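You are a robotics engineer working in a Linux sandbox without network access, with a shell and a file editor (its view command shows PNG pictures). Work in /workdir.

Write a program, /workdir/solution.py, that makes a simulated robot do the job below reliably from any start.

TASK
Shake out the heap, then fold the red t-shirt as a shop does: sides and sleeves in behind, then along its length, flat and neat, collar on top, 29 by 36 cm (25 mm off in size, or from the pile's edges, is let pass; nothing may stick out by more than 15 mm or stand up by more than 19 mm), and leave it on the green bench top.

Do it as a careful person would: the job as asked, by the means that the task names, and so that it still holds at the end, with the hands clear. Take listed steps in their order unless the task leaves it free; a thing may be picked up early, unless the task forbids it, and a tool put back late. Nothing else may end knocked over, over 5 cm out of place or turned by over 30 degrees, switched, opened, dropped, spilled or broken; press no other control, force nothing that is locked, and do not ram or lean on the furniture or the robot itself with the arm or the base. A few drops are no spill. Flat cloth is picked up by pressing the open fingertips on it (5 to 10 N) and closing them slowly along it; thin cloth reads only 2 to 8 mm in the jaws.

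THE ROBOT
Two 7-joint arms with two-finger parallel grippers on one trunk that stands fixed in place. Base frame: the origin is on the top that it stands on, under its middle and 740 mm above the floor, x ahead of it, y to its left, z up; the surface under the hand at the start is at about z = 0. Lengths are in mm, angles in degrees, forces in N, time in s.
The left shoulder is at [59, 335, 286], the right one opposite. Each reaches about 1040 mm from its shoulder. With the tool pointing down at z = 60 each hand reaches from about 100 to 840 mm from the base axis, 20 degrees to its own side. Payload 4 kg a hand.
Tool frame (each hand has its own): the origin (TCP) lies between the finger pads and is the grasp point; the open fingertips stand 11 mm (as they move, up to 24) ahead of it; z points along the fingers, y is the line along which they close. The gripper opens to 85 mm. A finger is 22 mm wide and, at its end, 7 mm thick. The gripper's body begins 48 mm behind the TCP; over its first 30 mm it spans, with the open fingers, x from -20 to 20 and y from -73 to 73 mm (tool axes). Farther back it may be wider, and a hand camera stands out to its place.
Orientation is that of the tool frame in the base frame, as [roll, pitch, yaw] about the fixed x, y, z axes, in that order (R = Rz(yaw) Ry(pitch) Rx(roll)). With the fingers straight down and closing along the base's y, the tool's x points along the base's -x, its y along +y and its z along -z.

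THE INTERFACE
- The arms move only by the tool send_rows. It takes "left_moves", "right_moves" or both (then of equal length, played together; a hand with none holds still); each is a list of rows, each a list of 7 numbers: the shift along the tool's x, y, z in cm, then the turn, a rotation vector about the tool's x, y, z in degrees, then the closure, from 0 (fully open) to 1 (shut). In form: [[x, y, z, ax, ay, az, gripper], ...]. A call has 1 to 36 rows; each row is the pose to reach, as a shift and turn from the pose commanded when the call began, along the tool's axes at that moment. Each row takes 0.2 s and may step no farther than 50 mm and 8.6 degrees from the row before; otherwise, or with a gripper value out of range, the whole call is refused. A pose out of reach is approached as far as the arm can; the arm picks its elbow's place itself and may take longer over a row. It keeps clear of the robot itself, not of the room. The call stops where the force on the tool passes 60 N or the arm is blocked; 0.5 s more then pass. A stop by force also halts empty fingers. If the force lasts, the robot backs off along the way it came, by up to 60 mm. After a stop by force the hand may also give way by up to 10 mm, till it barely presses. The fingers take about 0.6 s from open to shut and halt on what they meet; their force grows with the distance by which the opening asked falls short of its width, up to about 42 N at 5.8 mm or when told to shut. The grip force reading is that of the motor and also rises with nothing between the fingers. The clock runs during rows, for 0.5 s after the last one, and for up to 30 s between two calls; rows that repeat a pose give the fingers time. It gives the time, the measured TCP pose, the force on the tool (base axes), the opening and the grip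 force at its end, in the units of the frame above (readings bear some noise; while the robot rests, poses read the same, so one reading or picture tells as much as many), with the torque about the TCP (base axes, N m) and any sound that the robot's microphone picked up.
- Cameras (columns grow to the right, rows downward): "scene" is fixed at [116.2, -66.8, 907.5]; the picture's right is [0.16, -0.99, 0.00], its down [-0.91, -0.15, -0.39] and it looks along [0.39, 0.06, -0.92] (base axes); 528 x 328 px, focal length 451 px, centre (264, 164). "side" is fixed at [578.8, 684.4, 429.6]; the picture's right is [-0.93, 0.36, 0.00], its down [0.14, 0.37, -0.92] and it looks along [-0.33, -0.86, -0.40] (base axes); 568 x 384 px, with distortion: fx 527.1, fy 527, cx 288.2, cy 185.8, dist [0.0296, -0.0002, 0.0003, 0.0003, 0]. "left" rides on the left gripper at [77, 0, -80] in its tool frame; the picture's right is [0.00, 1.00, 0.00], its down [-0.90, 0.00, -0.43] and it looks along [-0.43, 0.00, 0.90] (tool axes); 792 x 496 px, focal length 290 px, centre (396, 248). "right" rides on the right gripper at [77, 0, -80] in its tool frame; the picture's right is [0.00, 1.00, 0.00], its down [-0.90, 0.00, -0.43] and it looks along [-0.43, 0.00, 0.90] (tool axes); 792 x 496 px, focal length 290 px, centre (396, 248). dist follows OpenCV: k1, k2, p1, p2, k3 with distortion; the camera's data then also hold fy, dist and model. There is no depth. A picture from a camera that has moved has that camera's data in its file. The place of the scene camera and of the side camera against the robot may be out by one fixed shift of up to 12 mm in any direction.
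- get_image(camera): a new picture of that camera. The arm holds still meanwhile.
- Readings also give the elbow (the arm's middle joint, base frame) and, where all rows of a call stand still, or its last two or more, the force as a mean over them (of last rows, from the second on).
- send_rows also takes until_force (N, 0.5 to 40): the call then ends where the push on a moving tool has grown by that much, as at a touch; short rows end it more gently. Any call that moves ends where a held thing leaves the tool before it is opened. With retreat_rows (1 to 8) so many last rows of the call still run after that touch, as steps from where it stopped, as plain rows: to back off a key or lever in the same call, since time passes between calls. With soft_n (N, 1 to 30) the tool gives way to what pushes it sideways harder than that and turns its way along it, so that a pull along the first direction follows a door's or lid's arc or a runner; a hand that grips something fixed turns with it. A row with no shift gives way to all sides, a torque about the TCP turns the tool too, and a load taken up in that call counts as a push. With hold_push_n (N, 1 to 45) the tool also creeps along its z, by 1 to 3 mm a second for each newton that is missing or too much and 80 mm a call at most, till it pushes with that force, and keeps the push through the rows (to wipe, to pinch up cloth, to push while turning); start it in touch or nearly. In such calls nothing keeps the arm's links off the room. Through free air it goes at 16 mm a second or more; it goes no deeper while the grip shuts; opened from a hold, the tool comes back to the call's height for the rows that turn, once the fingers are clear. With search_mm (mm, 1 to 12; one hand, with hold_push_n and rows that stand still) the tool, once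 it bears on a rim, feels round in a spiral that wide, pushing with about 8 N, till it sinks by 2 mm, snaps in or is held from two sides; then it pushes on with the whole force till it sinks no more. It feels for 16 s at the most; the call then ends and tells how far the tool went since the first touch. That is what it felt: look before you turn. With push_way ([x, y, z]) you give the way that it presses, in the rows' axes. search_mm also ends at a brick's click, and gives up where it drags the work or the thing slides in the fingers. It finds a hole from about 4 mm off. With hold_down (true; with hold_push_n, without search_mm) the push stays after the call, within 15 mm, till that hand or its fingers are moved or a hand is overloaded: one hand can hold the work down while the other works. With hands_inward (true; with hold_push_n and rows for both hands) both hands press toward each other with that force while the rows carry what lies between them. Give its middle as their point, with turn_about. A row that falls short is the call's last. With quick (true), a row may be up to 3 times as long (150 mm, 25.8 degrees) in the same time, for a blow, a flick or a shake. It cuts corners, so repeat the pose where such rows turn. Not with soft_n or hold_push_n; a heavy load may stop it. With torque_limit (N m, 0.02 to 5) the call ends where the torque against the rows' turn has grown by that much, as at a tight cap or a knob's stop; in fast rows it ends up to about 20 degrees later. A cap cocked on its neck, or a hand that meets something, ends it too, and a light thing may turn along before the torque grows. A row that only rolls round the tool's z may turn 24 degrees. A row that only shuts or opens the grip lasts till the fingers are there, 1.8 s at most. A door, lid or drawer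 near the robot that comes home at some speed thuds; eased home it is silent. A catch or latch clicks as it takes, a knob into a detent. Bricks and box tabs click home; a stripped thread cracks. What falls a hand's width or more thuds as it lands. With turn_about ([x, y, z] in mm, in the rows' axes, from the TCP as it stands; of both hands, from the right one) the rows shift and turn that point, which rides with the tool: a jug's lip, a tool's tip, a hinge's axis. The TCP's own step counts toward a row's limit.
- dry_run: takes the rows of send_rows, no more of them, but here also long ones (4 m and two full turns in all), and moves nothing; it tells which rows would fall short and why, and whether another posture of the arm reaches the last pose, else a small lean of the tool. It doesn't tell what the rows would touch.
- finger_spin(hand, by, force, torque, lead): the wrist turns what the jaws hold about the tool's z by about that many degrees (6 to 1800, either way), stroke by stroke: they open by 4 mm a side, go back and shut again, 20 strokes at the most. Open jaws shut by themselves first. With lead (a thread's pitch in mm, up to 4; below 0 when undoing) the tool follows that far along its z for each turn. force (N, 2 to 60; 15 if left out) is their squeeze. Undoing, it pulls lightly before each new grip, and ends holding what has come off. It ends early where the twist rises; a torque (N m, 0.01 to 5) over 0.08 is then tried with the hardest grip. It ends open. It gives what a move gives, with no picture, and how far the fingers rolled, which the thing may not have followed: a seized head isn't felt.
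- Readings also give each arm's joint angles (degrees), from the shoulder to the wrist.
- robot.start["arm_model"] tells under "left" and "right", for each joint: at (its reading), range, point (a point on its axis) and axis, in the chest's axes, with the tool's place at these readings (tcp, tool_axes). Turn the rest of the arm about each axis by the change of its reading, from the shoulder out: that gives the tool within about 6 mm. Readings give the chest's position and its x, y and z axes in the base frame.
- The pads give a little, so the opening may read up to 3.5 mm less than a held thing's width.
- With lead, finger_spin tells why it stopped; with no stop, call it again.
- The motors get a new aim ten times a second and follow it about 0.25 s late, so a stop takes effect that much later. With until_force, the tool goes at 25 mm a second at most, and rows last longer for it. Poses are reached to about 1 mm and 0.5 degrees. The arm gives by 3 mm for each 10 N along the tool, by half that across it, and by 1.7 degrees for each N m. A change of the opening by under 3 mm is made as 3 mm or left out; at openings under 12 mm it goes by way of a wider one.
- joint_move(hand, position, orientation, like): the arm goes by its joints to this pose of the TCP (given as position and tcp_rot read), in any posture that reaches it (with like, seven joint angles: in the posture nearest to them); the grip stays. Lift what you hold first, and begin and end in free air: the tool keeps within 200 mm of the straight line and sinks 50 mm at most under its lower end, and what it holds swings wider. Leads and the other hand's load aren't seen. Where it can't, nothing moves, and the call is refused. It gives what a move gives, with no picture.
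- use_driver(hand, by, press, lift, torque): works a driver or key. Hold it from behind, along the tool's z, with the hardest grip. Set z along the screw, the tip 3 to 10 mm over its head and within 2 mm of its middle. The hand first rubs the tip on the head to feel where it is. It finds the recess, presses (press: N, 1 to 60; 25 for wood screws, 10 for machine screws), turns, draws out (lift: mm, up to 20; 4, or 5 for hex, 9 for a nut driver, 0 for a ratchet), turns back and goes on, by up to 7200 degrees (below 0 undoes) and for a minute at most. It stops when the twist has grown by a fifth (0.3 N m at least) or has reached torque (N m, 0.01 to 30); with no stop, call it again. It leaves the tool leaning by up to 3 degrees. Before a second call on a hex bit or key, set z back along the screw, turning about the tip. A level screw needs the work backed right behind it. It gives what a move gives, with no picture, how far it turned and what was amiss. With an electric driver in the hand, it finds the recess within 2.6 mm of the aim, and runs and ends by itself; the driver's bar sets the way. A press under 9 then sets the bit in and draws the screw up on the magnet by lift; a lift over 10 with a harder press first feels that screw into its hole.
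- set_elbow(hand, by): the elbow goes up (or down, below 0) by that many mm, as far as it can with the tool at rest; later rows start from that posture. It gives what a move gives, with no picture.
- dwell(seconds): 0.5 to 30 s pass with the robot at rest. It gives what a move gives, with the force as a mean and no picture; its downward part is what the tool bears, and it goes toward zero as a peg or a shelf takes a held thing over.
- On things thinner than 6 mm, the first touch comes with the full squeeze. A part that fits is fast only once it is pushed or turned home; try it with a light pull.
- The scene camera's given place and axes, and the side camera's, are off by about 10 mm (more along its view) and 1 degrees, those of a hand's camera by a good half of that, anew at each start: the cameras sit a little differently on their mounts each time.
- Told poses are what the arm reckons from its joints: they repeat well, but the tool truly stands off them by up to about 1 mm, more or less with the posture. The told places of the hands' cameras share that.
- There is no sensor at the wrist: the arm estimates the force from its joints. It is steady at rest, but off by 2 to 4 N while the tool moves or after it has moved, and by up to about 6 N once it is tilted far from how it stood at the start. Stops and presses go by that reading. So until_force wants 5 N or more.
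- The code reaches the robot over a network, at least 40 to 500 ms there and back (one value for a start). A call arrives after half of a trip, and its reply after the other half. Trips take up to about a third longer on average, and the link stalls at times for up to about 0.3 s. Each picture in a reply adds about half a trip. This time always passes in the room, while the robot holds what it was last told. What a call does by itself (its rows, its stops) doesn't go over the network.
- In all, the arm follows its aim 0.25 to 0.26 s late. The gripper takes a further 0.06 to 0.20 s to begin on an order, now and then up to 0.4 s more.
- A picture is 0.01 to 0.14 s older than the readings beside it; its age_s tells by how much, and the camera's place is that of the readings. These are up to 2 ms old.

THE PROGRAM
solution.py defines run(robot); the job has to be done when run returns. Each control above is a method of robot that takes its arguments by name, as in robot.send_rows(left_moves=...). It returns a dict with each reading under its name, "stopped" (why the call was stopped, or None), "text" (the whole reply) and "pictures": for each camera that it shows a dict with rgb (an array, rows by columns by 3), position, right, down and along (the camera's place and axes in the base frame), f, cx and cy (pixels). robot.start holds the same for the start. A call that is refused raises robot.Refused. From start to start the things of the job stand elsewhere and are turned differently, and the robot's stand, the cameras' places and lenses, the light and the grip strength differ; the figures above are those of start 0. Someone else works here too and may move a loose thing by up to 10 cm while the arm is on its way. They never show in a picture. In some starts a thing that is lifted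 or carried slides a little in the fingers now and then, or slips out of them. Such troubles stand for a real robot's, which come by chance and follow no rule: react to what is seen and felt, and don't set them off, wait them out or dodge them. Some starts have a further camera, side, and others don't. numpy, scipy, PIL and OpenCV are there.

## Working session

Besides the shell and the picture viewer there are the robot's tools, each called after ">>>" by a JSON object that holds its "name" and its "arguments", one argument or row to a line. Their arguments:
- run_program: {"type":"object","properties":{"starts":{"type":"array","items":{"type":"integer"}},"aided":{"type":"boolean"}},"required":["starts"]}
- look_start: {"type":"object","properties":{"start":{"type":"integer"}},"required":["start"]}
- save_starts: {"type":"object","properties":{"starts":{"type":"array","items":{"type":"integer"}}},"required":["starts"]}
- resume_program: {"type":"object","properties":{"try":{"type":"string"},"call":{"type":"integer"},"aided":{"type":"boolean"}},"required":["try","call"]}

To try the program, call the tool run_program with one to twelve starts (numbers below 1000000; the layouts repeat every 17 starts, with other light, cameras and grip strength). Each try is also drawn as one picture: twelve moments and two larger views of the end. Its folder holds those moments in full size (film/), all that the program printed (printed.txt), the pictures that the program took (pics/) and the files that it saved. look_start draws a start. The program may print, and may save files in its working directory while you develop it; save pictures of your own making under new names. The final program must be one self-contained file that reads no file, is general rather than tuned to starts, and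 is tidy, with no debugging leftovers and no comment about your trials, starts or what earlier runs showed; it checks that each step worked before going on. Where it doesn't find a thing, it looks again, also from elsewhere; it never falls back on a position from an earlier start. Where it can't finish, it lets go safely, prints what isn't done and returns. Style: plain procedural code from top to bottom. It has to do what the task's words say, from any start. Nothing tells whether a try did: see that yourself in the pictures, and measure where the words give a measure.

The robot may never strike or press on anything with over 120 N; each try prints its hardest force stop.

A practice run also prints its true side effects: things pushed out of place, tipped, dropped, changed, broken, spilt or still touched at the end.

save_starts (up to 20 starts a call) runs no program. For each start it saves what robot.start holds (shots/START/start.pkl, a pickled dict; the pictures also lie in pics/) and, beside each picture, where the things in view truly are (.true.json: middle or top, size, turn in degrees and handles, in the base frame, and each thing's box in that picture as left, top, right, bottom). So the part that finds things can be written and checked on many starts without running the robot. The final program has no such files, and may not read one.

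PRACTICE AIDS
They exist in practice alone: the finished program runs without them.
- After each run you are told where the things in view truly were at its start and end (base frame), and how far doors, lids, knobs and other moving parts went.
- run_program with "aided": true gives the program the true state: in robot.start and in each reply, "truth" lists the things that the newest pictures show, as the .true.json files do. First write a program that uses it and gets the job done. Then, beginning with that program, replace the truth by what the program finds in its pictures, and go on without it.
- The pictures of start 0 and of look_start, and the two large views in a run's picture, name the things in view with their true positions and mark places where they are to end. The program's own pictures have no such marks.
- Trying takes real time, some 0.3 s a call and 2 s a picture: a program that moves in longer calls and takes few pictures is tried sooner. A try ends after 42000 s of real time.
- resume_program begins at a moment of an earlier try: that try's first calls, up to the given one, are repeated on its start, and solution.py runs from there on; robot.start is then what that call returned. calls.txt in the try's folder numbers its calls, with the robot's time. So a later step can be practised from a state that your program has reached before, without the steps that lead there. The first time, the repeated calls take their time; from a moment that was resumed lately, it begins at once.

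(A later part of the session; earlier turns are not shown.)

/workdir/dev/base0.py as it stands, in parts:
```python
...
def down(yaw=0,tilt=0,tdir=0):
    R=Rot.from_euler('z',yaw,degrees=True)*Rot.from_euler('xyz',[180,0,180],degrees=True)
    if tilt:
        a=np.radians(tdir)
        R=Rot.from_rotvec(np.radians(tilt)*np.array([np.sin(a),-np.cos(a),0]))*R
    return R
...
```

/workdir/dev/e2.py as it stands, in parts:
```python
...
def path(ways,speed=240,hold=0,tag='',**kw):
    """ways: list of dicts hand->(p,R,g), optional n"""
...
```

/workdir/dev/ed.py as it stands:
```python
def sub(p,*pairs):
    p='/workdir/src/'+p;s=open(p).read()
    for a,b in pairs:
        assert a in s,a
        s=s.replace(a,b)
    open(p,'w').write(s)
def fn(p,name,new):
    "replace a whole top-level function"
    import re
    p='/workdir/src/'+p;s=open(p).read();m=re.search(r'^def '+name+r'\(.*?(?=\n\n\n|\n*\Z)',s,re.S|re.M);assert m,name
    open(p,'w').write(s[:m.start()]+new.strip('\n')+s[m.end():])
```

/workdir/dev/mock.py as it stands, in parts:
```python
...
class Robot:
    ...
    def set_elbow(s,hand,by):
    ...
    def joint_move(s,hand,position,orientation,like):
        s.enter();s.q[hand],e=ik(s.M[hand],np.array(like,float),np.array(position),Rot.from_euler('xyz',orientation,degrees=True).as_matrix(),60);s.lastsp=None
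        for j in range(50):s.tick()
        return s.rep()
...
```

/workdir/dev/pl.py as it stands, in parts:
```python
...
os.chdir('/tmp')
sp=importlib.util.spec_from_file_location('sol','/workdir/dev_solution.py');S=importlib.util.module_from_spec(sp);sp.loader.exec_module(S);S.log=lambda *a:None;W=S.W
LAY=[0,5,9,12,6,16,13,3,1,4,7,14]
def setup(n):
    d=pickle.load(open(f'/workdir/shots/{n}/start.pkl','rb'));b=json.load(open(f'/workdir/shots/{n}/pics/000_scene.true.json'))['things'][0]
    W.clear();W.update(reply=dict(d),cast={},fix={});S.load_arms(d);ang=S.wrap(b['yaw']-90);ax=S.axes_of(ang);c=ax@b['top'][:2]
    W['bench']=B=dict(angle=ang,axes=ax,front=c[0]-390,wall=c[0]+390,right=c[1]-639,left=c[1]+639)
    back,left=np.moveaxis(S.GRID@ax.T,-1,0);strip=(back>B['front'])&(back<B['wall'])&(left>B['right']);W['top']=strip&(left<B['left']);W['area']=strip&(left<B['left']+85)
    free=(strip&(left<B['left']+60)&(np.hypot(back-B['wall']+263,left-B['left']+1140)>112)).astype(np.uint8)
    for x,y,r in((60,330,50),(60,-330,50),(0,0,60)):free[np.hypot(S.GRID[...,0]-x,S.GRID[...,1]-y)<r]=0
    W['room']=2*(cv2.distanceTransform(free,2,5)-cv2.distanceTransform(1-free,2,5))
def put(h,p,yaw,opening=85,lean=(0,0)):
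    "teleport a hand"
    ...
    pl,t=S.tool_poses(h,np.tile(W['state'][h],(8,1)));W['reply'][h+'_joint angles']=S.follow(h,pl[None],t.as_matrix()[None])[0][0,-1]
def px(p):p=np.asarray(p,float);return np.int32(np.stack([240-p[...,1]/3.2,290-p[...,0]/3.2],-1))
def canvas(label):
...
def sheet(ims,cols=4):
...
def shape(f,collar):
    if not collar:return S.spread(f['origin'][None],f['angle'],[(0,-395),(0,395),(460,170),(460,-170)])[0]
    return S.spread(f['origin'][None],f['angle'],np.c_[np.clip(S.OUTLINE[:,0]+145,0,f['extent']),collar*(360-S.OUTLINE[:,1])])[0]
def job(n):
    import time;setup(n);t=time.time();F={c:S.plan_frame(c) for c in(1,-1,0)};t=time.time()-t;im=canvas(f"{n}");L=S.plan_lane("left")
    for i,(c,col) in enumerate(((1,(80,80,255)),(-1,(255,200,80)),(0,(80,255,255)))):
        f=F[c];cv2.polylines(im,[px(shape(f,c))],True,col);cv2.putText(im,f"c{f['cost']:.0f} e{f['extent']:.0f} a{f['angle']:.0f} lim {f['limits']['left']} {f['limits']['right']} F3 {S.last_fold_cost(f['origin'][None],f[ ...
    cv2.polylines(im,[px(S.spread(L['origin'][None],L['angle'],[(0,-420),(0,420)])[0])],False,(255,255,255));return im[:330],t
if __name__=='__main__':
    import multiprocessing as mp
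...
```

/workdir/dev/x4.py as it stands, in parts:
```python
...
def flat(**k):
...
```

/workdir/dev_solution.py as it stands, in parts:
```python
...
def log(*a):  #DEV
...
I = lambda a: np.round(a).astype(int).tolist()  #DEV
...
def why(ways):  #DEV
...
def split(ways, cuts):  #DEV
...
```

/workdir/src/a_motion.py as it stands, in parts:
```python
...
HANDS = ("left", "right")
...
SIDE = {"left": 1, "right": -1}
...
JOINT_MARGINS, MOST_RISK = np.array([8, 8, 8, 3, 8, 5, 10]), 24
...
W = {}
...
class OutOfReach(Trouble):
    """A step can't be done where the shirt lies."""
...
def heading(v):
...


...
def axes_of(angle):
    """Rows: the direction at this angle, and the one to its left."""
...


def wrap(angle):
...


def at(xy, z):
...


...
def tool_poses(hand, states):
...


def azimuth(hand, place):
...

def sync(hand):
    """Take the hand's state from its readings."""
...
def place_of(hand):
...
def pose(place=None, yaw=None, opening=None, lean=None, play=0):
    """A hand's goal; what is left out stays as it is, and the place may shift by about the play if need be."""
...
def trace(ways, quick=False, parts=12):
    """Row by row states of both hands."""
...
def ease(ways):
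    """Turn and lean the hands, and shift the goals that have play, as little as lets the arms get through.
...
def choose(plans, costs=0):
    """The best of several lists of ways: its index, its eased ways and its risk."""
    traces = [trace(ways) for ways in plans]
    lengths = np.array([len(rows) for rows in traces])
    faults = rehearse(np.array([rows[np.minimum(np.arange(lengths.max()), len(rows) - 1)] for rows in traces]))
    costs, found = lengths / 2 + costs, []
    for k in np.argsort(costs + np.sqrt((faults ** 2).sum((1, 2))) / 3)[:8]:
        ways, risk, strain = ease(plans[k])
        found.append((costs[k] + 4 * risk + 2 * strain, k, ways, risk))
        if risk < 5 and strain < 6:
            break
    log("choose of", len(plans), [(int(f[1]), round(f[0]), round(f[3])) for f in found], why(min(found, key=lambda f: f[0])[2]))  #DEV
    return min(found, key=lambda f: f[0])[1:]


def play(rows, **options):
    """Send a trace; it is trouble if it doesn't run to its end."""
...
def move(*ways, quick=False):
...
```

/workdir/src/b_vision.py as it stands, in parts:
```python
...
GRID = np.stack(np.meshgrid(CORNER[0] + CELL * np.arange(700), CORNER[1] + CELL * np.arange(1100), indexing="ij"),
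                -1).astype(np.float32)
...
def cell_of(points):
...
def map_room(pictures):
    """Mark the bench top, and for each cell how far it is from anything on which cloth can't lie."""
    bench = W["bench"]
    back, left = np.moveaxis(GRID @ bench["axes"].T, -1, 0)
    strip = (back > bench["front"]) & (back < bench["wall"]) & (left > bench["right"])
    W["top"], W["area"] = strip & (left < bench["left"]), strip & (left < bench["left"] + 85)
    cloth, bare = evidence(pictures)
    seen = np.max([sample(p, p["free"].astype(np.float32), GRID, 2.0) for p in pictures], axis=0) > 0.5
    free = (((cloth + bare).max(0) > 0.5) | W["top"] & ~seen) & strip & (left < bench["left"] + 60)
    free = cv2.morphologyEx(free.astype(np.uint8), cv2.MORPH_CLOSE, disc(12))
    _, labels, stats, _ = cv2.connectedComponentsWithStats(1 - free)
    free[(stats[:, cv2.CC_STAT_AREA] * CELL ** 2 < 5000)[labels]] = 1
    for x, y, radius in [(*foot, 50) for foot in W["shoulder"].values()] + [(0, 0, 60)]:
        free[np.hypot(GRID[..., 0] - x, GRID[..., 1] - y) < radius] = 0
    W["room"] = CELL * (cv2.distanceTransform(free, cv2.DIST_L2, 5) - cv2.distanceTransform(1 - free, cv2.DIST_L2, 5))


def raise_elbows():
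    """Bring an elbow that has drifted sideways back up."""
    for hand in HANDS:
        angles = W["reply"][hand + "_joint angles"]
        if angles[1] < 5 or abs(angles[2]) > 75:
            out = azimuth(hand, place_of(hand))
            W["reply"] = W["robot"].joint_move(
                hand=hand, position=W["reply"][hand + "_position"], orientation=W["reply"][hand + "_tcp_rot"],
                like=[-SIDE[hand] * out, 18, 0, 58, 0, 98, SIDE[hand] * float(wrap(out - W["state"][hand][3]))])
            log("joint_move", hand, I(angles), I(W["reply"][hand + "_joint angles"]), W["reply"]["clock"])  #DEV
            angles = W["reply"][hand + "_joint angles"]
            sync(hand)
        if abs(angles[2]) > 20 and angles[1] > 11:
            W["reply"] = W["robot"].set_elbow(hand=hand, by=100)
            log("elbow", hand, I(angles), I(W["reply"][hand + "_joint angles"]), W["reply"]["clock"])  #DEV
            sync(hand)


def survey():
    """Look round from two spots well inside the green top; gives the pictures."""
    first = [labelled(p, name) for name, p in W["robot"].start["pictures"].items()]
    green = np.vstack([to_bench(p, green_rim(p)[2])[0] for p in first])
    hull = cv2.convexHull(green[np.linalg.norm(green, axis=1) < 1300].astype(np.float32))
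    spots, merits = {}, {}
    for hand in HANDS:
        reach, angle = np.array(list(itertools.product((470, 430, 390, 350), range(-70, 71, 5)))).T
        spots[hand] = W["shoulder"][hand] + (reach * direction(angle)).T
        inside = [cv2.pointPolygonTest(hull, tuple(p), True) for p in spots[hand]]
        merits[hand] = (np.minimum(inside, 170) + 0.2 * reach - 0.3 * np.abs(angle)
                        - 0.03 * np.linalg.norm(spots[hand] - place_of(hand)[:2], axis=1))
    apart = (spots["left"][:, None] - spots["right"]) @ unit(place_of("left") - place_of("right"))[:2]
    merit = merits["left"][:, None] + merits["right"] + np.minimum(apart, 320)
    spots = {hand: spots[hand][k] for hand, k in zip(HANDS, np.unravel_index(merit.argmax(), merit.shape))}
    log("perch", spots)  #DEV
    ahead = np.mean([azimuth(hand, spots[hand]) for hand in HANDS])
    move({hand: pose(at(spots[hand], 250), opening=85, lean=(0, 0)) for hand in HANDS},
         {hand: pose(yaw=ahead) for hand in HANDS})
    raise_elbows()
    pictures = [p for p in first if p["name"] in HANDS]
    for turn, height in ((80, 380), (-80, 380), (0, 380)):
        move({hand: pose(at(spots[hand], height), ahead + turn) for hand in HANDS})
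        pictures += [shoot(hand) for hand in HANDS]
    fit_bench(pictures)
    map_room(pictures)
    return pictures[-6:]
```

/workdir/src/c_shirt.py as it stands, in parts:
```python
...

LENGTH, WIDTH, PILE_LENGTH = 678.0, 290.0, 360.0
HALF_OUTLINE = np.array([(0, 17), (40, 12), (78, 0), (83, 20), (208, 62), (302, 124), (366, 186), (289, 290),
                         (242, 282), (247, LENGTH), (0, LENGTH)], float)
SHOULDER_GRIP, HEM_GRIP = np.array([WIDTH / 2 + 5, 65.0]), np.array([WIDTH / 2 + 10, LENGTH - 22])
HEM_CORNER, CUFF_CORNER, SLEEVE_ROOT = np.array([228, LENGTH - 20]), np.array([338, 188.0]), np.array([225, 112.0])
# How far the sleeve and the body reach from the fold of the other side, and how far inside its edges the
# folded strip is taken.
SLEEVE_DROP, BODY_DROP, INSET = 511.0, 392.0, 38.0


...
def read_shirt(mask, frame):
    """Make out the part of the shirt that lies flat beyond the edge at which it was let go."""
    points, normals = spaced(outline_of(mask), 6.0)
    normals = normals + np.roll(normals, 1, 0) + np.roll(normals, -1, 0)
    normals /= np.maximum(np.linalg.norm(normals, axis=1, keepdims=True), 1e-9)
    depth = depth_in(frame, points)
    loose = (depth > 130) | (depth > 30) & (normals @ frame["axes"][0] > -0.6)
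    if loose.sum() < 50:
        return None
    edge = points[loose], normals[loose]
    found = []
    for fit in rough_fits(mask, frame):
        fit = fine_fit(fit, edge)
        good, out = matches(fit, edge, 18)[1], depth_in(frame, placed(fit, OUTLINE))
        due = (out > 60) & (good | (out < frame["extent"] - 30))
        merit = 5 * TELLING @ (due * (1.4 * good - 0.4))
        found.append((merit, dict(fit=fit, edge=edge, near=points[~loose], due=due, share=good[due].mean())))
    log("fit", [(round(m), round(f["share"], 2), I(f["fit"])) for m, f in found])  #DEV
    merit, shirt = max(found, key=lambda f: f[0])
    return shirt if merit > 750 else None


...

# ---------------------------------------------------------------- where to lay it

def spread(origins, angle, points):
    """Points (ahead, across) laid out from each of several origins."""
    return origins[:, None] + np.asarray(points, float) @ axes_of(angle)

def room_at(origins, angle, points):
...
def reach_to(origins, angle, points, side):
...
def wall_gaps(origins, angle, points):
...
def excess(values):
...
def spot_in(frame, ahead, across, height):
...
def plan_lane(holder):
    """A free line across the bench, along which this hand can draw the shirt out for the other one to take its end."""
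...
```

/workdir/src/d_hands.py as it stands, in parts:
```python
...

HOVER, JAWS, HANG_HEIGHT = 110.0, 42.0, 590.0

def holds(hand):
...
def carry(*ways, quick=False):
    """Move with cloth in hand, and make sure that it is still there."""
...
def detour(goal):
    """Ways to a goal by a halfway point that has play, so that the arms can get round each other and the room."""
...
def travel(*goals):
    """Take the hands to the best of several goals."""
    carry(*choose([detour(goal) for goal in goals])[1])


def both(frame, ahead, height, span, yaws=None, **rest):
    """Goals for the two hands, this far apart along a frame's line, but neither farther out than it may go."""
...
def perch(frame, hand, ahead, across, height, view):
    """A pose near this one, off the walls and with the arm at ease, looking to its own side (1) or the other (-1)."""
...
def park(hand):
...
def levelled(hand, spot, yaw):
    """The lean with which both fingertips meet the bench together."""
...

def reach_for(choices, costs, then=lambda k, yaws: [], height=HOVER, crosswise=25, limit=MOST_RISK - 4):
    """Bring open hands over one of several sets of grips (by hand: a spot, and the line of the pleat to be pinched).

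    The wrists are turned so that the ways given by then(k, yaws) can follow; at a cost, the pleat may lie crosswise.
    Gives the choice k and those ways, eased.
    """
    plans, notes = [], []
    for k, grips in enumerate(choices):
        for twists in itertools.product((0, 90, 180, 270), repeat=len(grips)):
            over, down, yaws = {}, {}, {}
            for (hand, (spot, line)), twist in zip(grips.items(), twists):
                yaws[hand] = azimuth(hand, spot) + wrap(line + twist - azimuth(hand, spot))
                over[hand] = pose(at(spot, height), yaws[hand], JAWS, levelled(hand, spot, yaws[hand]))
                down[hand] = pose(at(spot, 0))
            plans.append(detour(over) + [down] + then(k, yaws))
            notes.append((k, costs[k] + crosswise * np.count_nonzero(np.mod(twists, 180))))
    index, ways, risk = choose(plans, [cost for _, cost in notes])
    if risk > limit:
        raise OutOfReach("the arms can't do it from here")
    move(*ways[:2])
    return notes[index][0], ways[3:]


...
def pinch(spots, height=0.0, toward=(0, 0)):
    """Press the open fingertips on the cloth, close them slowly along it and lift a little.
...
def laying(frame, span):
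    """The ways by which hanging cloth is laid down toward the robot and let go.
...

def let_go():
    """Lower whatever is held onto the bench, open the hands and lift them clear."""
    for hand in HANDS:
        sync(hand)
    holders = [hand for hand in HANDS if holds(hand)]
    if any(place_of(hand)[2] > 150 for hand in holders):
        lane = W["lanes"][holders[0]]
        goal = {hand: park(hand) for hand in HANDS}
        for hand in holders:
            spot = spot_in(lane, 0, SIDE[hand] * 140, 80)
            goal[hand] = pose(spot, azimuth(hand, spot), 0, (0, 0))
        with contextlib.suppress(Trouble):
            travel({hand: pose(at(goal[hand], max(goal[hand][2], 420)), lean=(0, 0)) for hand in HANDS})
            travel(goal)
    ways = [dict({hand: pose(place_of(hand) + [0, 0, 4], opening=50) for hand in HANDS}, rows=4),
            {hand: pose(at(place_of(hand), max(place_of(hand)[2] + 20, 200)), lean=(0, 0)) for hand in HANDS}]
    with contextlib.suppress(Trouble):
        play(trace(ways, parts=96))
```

View /workdir/v/a.png

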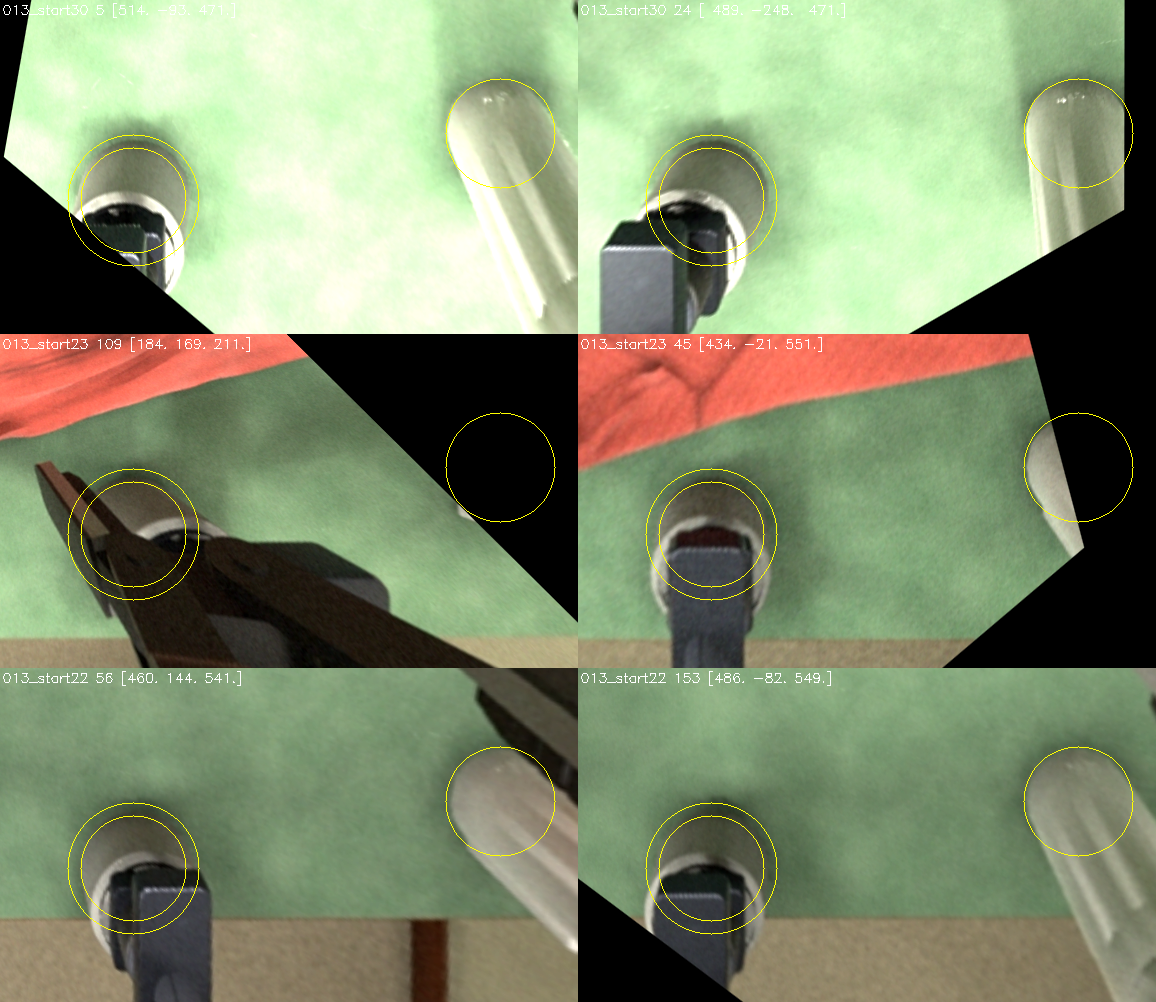

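```bash
cd /workdir; grep -h 'hem slid' runs/013_*/log.txt; python3 - <<'E'
import sys,re;sys.path.insert(0,'dev')
from ed import *
def rm(p,*names):
    for n in names:
        fn(p,n,'@@@');s=open('src/'+p).read().replace('@@@\n\n\n','').replace('\n\n\n@@@','');open('src/'+p,'w').write(s)
# ---- motion
sub('a_motion.py',('''"""The best of several lists of ways: its index, its eased ways and its risk."""''','''"""The best of several lists of ways: its index, its eased ways, its risk and how awkward it is."""'''),
('''        ways, risk, strain = ease(plans[k])
        found.append((costs[k] + 4 * risk + 2 * strain, k, ways, risk))
''','''        ways, risk, strain = ease(plans[k])
        found.append(dict(index=k, ways=ways, risk=risk, bother=4 * max(risk - 3, 0) + 2 * strain))
'''),
('''    log("choose of", len(plans), [(int(f[1]), round(f[0]), round(f[3])) for f in found], why(min(found, key=lambda f: f[0])[2]))  #DEV
    return min(found, key=lambda f: f[0])[1:]
''','''    log("choose of", len(plans), [(int(f["index"]), round(f["bother"]), round(f["risk"])) for f in found], why(min(found, key=lambda plan: costs[plan["index"]] + plan["bother"])["ways"]))  #DEV
    return min(found, key=lambda plan: costs[plan["index"]] + plan["bother"])
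'''))
# ---- vision
sub('b_vision.py',('''    for x, y, radius in [(*foot, 50) for foot in W["shoulder"].values()] + [(0, 0, 60)]:
        free[np.hypot(GRID[..., 0] - x, GRID[..., 1] - y) < radius] = 0
''','''    for foot in (*W["shoulder"].values(), (0, 0)):
        free[np.linalg.norm(GRID - np.float32(foot), axis=-1) < 50] = 0
'''))
fn('b_vision.py','raise_elbows','''
def reposture(hand, state):
    """Take a hand to this state by the arm's joints, into a posture with the elbow up."""
    (place,), turn = tool_poses(hand, state[None, :7])
    out = azimuth(hand, state)
    like = [-SIDE[hand] * out, 18, 0, 58, 0, 98, SIDE[hand] * wrap(out - state[3])]
    with contextlib.suppress(W["robot"].Refused):
        W["reply"] = W["robot"].joint_move(hand=hand, position=place.tolist(), like=np.array(like).tolist(),
                                           orientation=turn.as_euler("xyz", degrees=True)[0].tolist())
    log("joint_move", hand, I(state), I(W["reply"][hand + "_joint angles"]), W["reply"]["clock"])  #DEV
    sync(hand)


def raise_elbows(drift=25):
    """Bring an elbow that has drifted sideways back up."""
    for hand in HANDS:
        angles = W["reply"][hand + "_joint angles"]
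        if (angles[1] < 0 or abs(angles[2]) > 85) and W["state"][hand][4] > 0:
            reposture(hand, W["state"][hand])
            angles = W["reply"][hand + "_joint angles"]
        if drift < abs(angles[2]) < 90 and angles[1] > 11:
            W["reply"] = W["robot"].set_elbow(hand=hand, by=100)
            log("elbow", hand, I(angles), I(W["reply"][hand + "_joint angles"]), W["reply"]["clock"])  #DEV
            sync(hand)
''')
sub('b_vision.py',('''    move({hand: pose(at(spots[hand], 250), opening=85, lean=(0, 0)) for hand in HANDS},''','''    move({hand: pose(at(spots[hand], 250), opening=85, lean=(0, 0)) for hand in HANDS},'''))
# ---- shirt
sub('c_shirt.py',('LENGTH, WIDTH, PILE_LENGTH = 678.0, 290.0, 360.0','LENGTH, WIDTH, PILE_LENGTH = 678.0, 290.0, 360.0'),
('''SHOULDER_GRIP, HEM_GRIP = np.array([WIDTH / 2 + 5, 65.0]), np.array([WIDTH / 2 + 10, LENGTH - 22])''','''SHOULDER_GRIP, HEM_GRIP = np.array([153, 66.0]), np.array([166, LENGTH - 28])'''),
('''# How far the sleeve and the body reach from the fold of the other side, and how far inside its edges the
# folded strip is taken.
SLEEVE_DROP, BODY_DROP, INSET = 511.0, 392.0, 38.0
''','''# Where those two grips put the first fold, how far the other sleeve and side reach from it, and how far inside its
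# edges the folded strip is taken.
FIRST_FOLD, SLEEVE_DROP, BODY_DROP, INSET = 135.0, 501.0, 382.0, 38.0
'''),('return shirt if merit > 750 else None','return shirt if merit > 480 else None'))
rm('c_shirt.py','last_fold_cost')
fn('c_shirt.py','plan_frame','''
def folding_cost(origins, angle, collar):
    """How little room there is to fold the shirt, with the middle of its first fold at each origin."""
    body = [(BODY_DROP, collar * a) for a in range(-320, 260, 48)] + [(230, collar * 360), (135, collar * 350)]
    room = room_at(origins, angle, body + [(b, -collar * 320) for b in range(0, 383, 48)])
    cost = 3 * excess(8 - room) + 0.15 * excess(60 - room)
    cost += 0.5 * excess(85 - wall_gaps(origins, angle, [(BODY_DROP - 20, -collar * 300)]))
    cost += excess(50 - wall_gaps(origins, angle, [(WIDTH - INSET, collar * 320), (WIDTH - INSET, -collar * 350)]))
    room = room_at(origins, angle, [(INSET, collar * a) for a in range(-350, 311, 20)])
    cost += 2 * excess(55 - room) + 0.3 * excess(110 - room)
    cost += 0.3 * excess(175 - reach_to(origins, angle, [(INSET, -collar * a) for a in range(-310, 351, 60)], -collar))
    cost += excess(reach_to(origins, angle, [(WIDTH - INSET, -collar * 350)], collar) - 1000)
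    cost += excess(reach_to(origins, angle, [(INSET, collar * 310)], -collar) - 800)
    pile = spread(origins, angle, [(b, -collar * a) for b in (-12, WIDTH + 12) for a in (-10, 385)])
    return cost + 3 * excess(pile @ W["bench"]["axes"][1] - W["bench"]["left"])


def likely_frames(collar, span):
    """Lines along which hands this far apart could lay the shirt down, the most promising ones first: by a folded
    side, with the collar to the left (1) or right (-1), or by two far corners (0)."""
    origins = np.array(list(itertools.product(range(40, 420, 5), range(-400, 480, 12))), float)
    origins, depths, found = origins[W["room"][cell_of(origins)] > 0], np.arange(250, 591, 5), []

    def run_of(free):
        return depths[np.maximum(np.cumprod(free, axis=1).sum(1) - 1, 0)]

    for angle in W["bench"]["angle"] + np.arange(-60, 61, 3):
        cost, limits = np.full(len(origins), 0.6 * abs(angle) ** 0.7 + 10 * max(abs(angle) - 50, 0)), {}
        deepest = np.min([run_of(room_at(origins, angle, [(b, across) for b in depths]) > 5)
                          for across in ((collar * 200, collar * 90) if collar else (-150, 0, 150))], axis=0)
        for side in (1, -1):
            line, end = [(b, side * span / 2) for b in depths], [(10, side * span / 2)]
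            limits[side] = np.minimum(run_of((wall_gaps(origins, angle, line) > 28)
                                             & (reach_to(origins, angle, line, side) < 880)), deepest + 30)
            near = reach_to(origins, angle, end, side)
            cost += 2 * excess(130 - near) + 0.3 * excess(200 - near) + excess(near - 700)
            arm = np.linspace(spread(origins, angle, end)[:, 0], W["shoulder"][HANDS[(1 - side) // 2]], 12, axis=1)
            cost += 0.7 * excess(np.linspace(130, 100, 12) - np.linalg.norm(arm, axis=-1))
            cost += excess(150 - reach_to(origins, angle, end, -side))
            cost += excess(40 - room_at(origins, angle, end)) + 0.2 * excess(90 - room_at(origins, angle, end))
        limits = {side: np.minimum(limits[side], limits[-side] + (40 if side == -collar else 160)) for side in (1, -1)}
        edge = room_at(origins, angle, [(0, a) for a in np.linspace(-span / 2 - 20, span / 2 + 20, 41)])
        inside = room_at(origins, angle, list(itertools.product(range(40, 241, 50), range(-275, 276, 50))))
        cost += 3 * excess(3 - edge) + 0.2 * excess(30 - edge) + 1000 * (inside < 0).any(1)
        depth = (limits[1] + limits[-1]) / 2 + 0.3 * collar * (limits[1] - limits[-1])
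        if collar:
            cost += 0.15 * (590 - depth) + 25 * (depth < SLEEVE_DROP + 25) + 0.6 * np.maximum(440 - depth, 0)
            cost += 2 * np.maximum(405 - depth, 0) + 2 * np.maximum(BODY_DROP + 10 - limits[-collar], 0)
            cost += folding_cost(origins, angle, collar)
        else:
            cost += 0.05 * (590 - depth) + 0.7 * np.maximum(490 - depth, 0) + 0.03 * np.abs(origins[:, 1])
            sides = room_at(origins, angle, [(b, side * (span - b) / 2) for b in (0, 150, 300) for side in (1, -1)])
            cost += excess(20 - sides) + 0.2 * excess(90 - sides)
        for k in np.argsort(cost)[:40]:
            far = max(limits[1][k], limits[-1][k])
            drag = np.clip((far - 410) / 3, 10, 60)
            found.append(dict(cost=cost[k], origin=origins[k], angle=angle, axes=axes_of(angle), drag=drag,
                              limits={hand: limits[SIDE[hand]][k] for hand in HANDS}, extent=min(depth[k], far - drag),
                              hang=min(2 * far - drag - HANG_HEIGHT, far - 100)))
    frames = []
    for frame in sorted(found, key=lambda frame: frame["cost"]):
        if all(np.linalg.norm(frame["origin"] - f["origin"]) + 5 * abs(frame["angle"] - f["angle"]) > 45 for f in frames):
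            frames.append(frame)
    return frames[:6]
''')
sub('c_shirt.py',("# ---------------------------------------------------------------- where to lay it\n","# ---------------------------------------------------------------- where to lay it\n\nHANG_HEIGHT = 590.0\n\n"))
# ---- hands
sub('d_hands.py',("HOVER, JAWS, HANG_HEIGHT = 110.0, 42.0, 590.0","HOVER, JAWS = 110.0, 42.0"),
("carry(*choose([detour(goal) for goal in goals])[1])","carry(*choose([detour(goal) for goal in goals])[\"ways\"])"))
fn('d_hands.py','reach_for','''
def plan_reach(choices, costs, then=lambda grips, yaws: [], height=HOVER, crosswise=25):
    """Plan how to bring open hands over one of several sets of grips (by hand: a spot, and the line of the pleat).

    The wrists are turned so that the ways given by then(grips, yaws) can follow; at a cost, a pleat may lie crosswise.
    """
    plans, notes = [], []
    for grips, cost in zip(choices, costs):
        spots = {hand: spot for hand, (spot, _) in grips.items()}
        for twists in itertools.product((0, 90, 180, 270), repeat=len(grips)):
            yaws = {hand: azimuth(hand, spot) + wrap(line + twist - azimuth(hand, spot))
                    for (hand, (spot, line)), twist in zip(grips.items(), twists)}
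            over = {hand: pose(at(spot, height), yaws[hand], JAWS, levelled(hand, spot, yaws[hand]))
                    for hand, spot in spots.items()}
            plans.append(detour(over) + [{hand: pose(at(spot, 0)) for hand, spot in spots.items()}] + then(spots, yaws))
            notes.append((spots, cost, crosswise * np.count_nonzero(np.mod(twists, 180))))
    plan = choose(plans, [cost + twisted for _, cost, twisted in notes])
    spots, _, twisted = notes[plan["index"]]
    return dict(plan, spots=spots, bother=plan["bother"] + twisted)


def reach(plan):
    """Bring the hands over the plan's spots; gives those, and the ways that are to follow the pinch."""
    if plan["risk"] > MOST_RISK - 4:
        raise OutOfReach("the arms can't do it from here")
    move(*plan["ways"][:2])
    return plan["spots"], plan["ways"][3:]
''')
fn('d_hands.py','let_go','''
def let_go():
    """Lower whatever is held onto the bench, open the hands and take them clear."""
    for hand in HANDS:
        sync(hand)
    holders = [hand for hand in HANDS if holds(hand)]
    if any(place_of(hand)[2] > 150 for hand in holders):
        goal = {hand: park(hand) for hand in HANDS}
        for hand in holders:
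            spot = spot_in(W["lanes"][holders[0]], 0, SIDE[hand] * 140, 80)
            goal[hand] = pose(spot, azimuth(hand, spot), 0, (0, 0), play=80)
        with contextlib.suppress(Trouble):
            travel({hand: pose(at(goal[hand], max(goal[hand][2], 420)), lean=(0, 0), play=80) for hand in HANDS})
            travel(goal)
    with contextlib.suppress(Trouble):
        play(trace([dict({hand: pose(place_of(hand) + [0, 0, 4], opening=50) for hand in HANDS}, rows=4)], parts=96))
    try:
        move({hand: pose(at(place_of(hand), max(place_of(hand)[2] + 20, 200)), play=40) for hand in HANDS})
        travel({hand: park(hand) for hand in HANDS})
    except Trouble:
        for hand in HANDS:
            reposture(hand, park(hand))
''')
E
cat > /tmp/e_top.py <<'E'


# ---------------------------------------------------------------- plans for the steps

def plan_diagonal(frame, span):
    """Plan how to take cloth that is held by two far corners to where it can hang, and then lay it down."""
    return choose([[both(frame, frame["hang"], HANG_HEIGHT, span, dict(zip(HANDS, yaws)), lean=(0, 0))]
                   + laying(frame, span) for yaws in itertools.product(frame["angle"] + np.array([90, -90]), repeat=2)])


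def plan_hang(frame, left, right):
    """Plan how to lift the shirt by two spots and lay it down again."""
    span, line = np.linalg.norm(left - right), heading(left - right)

    def then(_, yaws):
        yaws = {hand: yaws[hand] + wrap(frame["angle"] + 90 - line) for hand in HANDS}
        return [both(frame, frame["hang"], HANG_HEIGHT, span - 40, yaws, lean=(0, 0)),
                both(frame, frame["hang"], HANG_HEIGHT, span - 10)] + laying(frame, span)

    return plan_reach([{"left": (left, line), "right": (right, line)}], [0], then)


def plan_roll(spots, ends, way, top, run, rests):
    """Plan how to pinch cloth at two spots, roll it over to the ends no higher than top, let go and stroke it flat.

    It comes down along this run for each millimetre of its height, and is let go at the heights given by rests.
    """
    starts = spots + way * JAWS / 2
    peaks = np.minimum(top, 0.38 * (ends - starts) @ way)
    slopes, orders = np.outer(peaks, way), [HANDS, HANDS[::-1]]
    if abs(spots[0, 1] - spots[1, 1]) > 300:
        del orders[int(spots[0, 1] > spots[1, 1])]

    def then(hands, _):
        def stage(places, heights, opening=0, **pace):
            return dict({hand: pose(at(place, height), opening=opening, lean=(0, 0))
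                         for hand, place, height in zip(hands, places, heights)}, **pace)

        return [stage(starts + 1.28 * slopes, peaks, speed=200), stage(ends - run * slopes, peaks, speed=220),
                stage(ends, rests, speed=130), stage(ends + 10 * way, rests, JAWS, rows=4),
                stage(ends + 55 * way, np.add(rests, 4), JAWS, rows=3), stage(ends + 60 * way, [HOVER] * 2, JAWS)]

    return plan_reach([{hand: (spot, heading(way) + 90) for hand, spot in zip(hands, spots)} for hands in orders],
                      [0, 0], then)


def plan_side(spots, hinge, way):
    """Plan the fold of a sleeve and a hem corner about the line through the hinge."""
    starts = spots + way * JAWS / 2
    return plan_roll(spots, starts + 2 * np.outer((hinge - starts) @ way, way), way, 140, 1.28, (14, 9))


def plan_length(tops, hems, way):
    """Plan the fold that takes two spots of the shoulders' edge onto two spots of the hem."""
    return plan_roll(tops + way * JAWS / 2, hems - 25 * way, way, 88, 0.45, (21, 21))


def plan_frame(collar, span=np.linalg.norm(HEM_GRIP - SHOULDER_GRIP)):
    """Of the likely lines along which to lay the shirt down, the one from which the arms do best."""
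    best = dict(cost=np.inf)
    for frame in likely_frames(collar, span):
        if frame["cost"] > best["cost"] - 10:
            break
        middle, (ahead, across) = (SHOULDER_GRIP[1] + HEM_GRIP[1]) / 2, frame["axes"]

        def spots(*points):
            return frame["origin"] + (np.array(points) + [FIRST_FOLD, -middle]) @ [ahead, -collar * across]

        if collar:
            sleeve = (min(CUFF_CORNER[0], frame["extent"] - FIRST_FOLD - 16), CUFF_CORNER[1])
            lanes = (INSET - FIRST_FOLD, WIDTH - INSET - FIRST_FOLD)
            plans = [plan_hang(frame, *spots(SHOULDER_GRIP, HEM_GRIP)[::collar]),
                     plan_side(spots(sleeve, HEM_CORNER), frame["origin"] + WIDTH * ahead, -ahead),
                     plan_length(*[spots(*[(x, y) for x in lanes]) for y in (28, LENGTH)], -collar * across)]
        else:
            plans = [plan_diagonal(frame, span)]
        log("try", collar, round(span), {k: I(frame[k]) for k in ("cost", "origin", "angle", "extent")}, I(list(frame["limits"].values())), [(round(p["bother"]), round(p["risk"])) for p in plans])  #DEV
        frame["cost"] += sum(plan["bother"] for plan in plans) / 2
        best = min(best, frame, key=lambda frame: frame["cost"])
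    log("frame", collar, {k: I(best[k]) for k in ("cost", "origin", "angle", "extent")}, I(list(best["limits"].values())))  #DEV
    return best
E
cp /tmp/e_top.py src/d_plans.py
cat > dev/or.py <<'E'
import sys,time;sys.path.insert(0,'/workdir/dev')
from pl import *
def job(a):
    n,c,span=a;setup(n);L=[];W['lanes']={h:S.plan_lane(h) for h in S.HANDS}
    for h in S.HANDS:
        g=S.perch(W['lanes']['left'],h,0,S.SIDE[h]*210,380,1);put(h,g[:3],S.azimuth(h,g))
    S.log=lambda *a:L.append(a) if a[0] in('try','frame') else None;t=time.time();f=S.plan_frame(c,*([span] if span else []))
    return n,c,f,L,time.time()-t
if __name__=='__main__':
    import multiprocessing as mp
    cs=[int(c) for c in sys.argv[1].split(',')];ns=[int(n) for n in sys.argv[2:]] or LAY;R={}
    with mp.Pool(2) as p:
        for n,c,f,L,t in p.imap(job,[(n,c if abs(c)<2 else 0,c*(c>2)) for n in ns for c in cs]):
            R.setdefault(n,[]).append((c,f));b=[l for l in L[:-1] if l[3]['origin']==L[-1][2]['origin'] and l[3]['angle']==L[-1][2]['angle']][0]
            print(n,c,b[2],'total',L[-1][2]['cost'],*b[3].values(),*b[4:],'tries',L.index(b)+1,len(L)-1,f't{t:.0f}',flush=True)
    ims=[]
    for n,F in R.items():
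        setup(n);im=canvas(str(n))
        for (c,f),col in zip(F,((80,80,255),(255,200,80),(80,255,255),(255,255,255),(255,80,255))):cv2.polylines(im,[px(shape(f,c))],True,col)
        ims.append(im[:330])
    sheet(ims,3)
E
sed -i 's/OUTLINE\[:,0\]+145/OUTLINE[:,0]+135/' dev/pl.py
./build.sh; export OMP_NUM_THREADS=1 OPENBLAS_NUM_THREADS=1; time timeout 570 python3 dev/or.py 1,-1 | cut -c1-250
```

```text
hem slid [ 2. -3.  0.  6.] lanes [-425, -225] hem [493, 493, -468, -174]
hem slid [ 0.  0. -2. -2.] lanes [146, 354] hem [536, 539, 107, 387]
0 1 584 total 7 6 [170, -160] 9 530 [590, 500] [(2, 0), (0, 0), (0, 0)] tries 1 1 t5
0 -1 584 total 37 20 [175, -136] 3 503 [550, 520] [(3, 0), (5, 0), (27, 0)] tries 1 3 t11
5 1 584 total 7 6 [170, -160] 9 530 [590, 500] [(2, 0), (0, 0), (0, 0)] tries 1 1 t5
5 -1 584 total 15 15 [200, 128] -24 527 [425, 585] [(1, 0), (0, 0), (0, 0)] tries 1 1 t4
9 1 584 total 7 6 [170, -160] 9 530 [590, 500] [(2, 0), (0, 0), (0, 0)] tries 1 1 t4
9 -1 584 total 37 20 [175, -136] 3 503 [550, 520] [(3, 0), (5, 0), (27, 0)] tries 1 3 t11
12 1 584 total 45 28 [190, 140] 3 493 [535, 505] [(3, 0), (4, 0), (28, 0)] tries 1 2 t8
12 -1 584 total 7 7 [180, 200] -12 530 [475, 590] [(1, 0), (0, 0), (0, 0)] tries 1 1 t5
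6 1 584 total 12 10 [175, -148] 15 523 [580, 420] [(3, 0), (0, 1), (0, 0)] tries 1 1 t4
6 -1 584 total 70 48 [140, -148] -3 493 [505, 535] [(3, 0), (4, 0), (35, 4)] tries 1 6 t22
16 1 584 total 12 11 [175, -148] 15 523 [580, 420] [(3, 0), (0, 1), (0, 0)] tries 1 1 t5
16 -1 584 total 48 45 [145, 92] -27 527 [425, 585] [(3, 1), (0, 0), (2, 0)] tries 1 1 t6
13 1 584 total 44 39 [140, -160] 15 510 [560, 405] [(2, 2), (6, 0), (0, 0)] tries 1 1 t5
13 -1 584 total 83 70 [125, 80] -24 510 [400, 560] [(3, 1), (7, 0), (15, 4)] tries 3 3 t18
3 1 584 total 207 182 [105, 152] -3 396 [390, 420] [(3, 0), (16, 1), (32, 1)] tries 1 2 t13
3 -1 584 total 201 185 [105, 152] -3 410 [390, 420] [(3, 0), (19, 1), (8, 4)] tries 1 1 t12
1 1 584 total 160 144 [130, 236] 3 510 [560, 400] [(0, 0), (2, 0), (31, 1)] tries 1 1 t5
1 -1 584 total 143 139 [120, 236] -3 403 [435, 395] [(4, 0), (0, 0), (5, 1)] tries 1 1 t6
4 1 584 total 91 74 [110, 164] -9 510 [560, 400] [(1, 0), (4, 0), (30, 1)] tries 1 2 t10
4 -1 584 total 123 118 [105, 176] -9 423 [455, 415] [(4, 2), (0, 0), (5, 1)] tries 1 1 t7
7 1 584 total 49 35 [145, 152] -15 527 [585, 425] [(1, 0), (0, 0), (27, 0)] tries 1 1 t6
7 -1 584 total 105 100 [145, 104] -27 418 [450, 410] [(4, 1), (4, 0), (2, 0)] tries 4 4 t52
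14 1 584 total 199 177 [115, 224] -6 473 [505, 390] [(6, 2), (6, 1), (31, 1)] tries 1 1 t8
14 -1 584 total 386 372 [85, 152] -9 358 [390, 350] [(4, 0), (1, 0), (21, 5)] tries 1 2 t30
real	2m16.570s
user	4m14.104s
sys	0m0.730s
```

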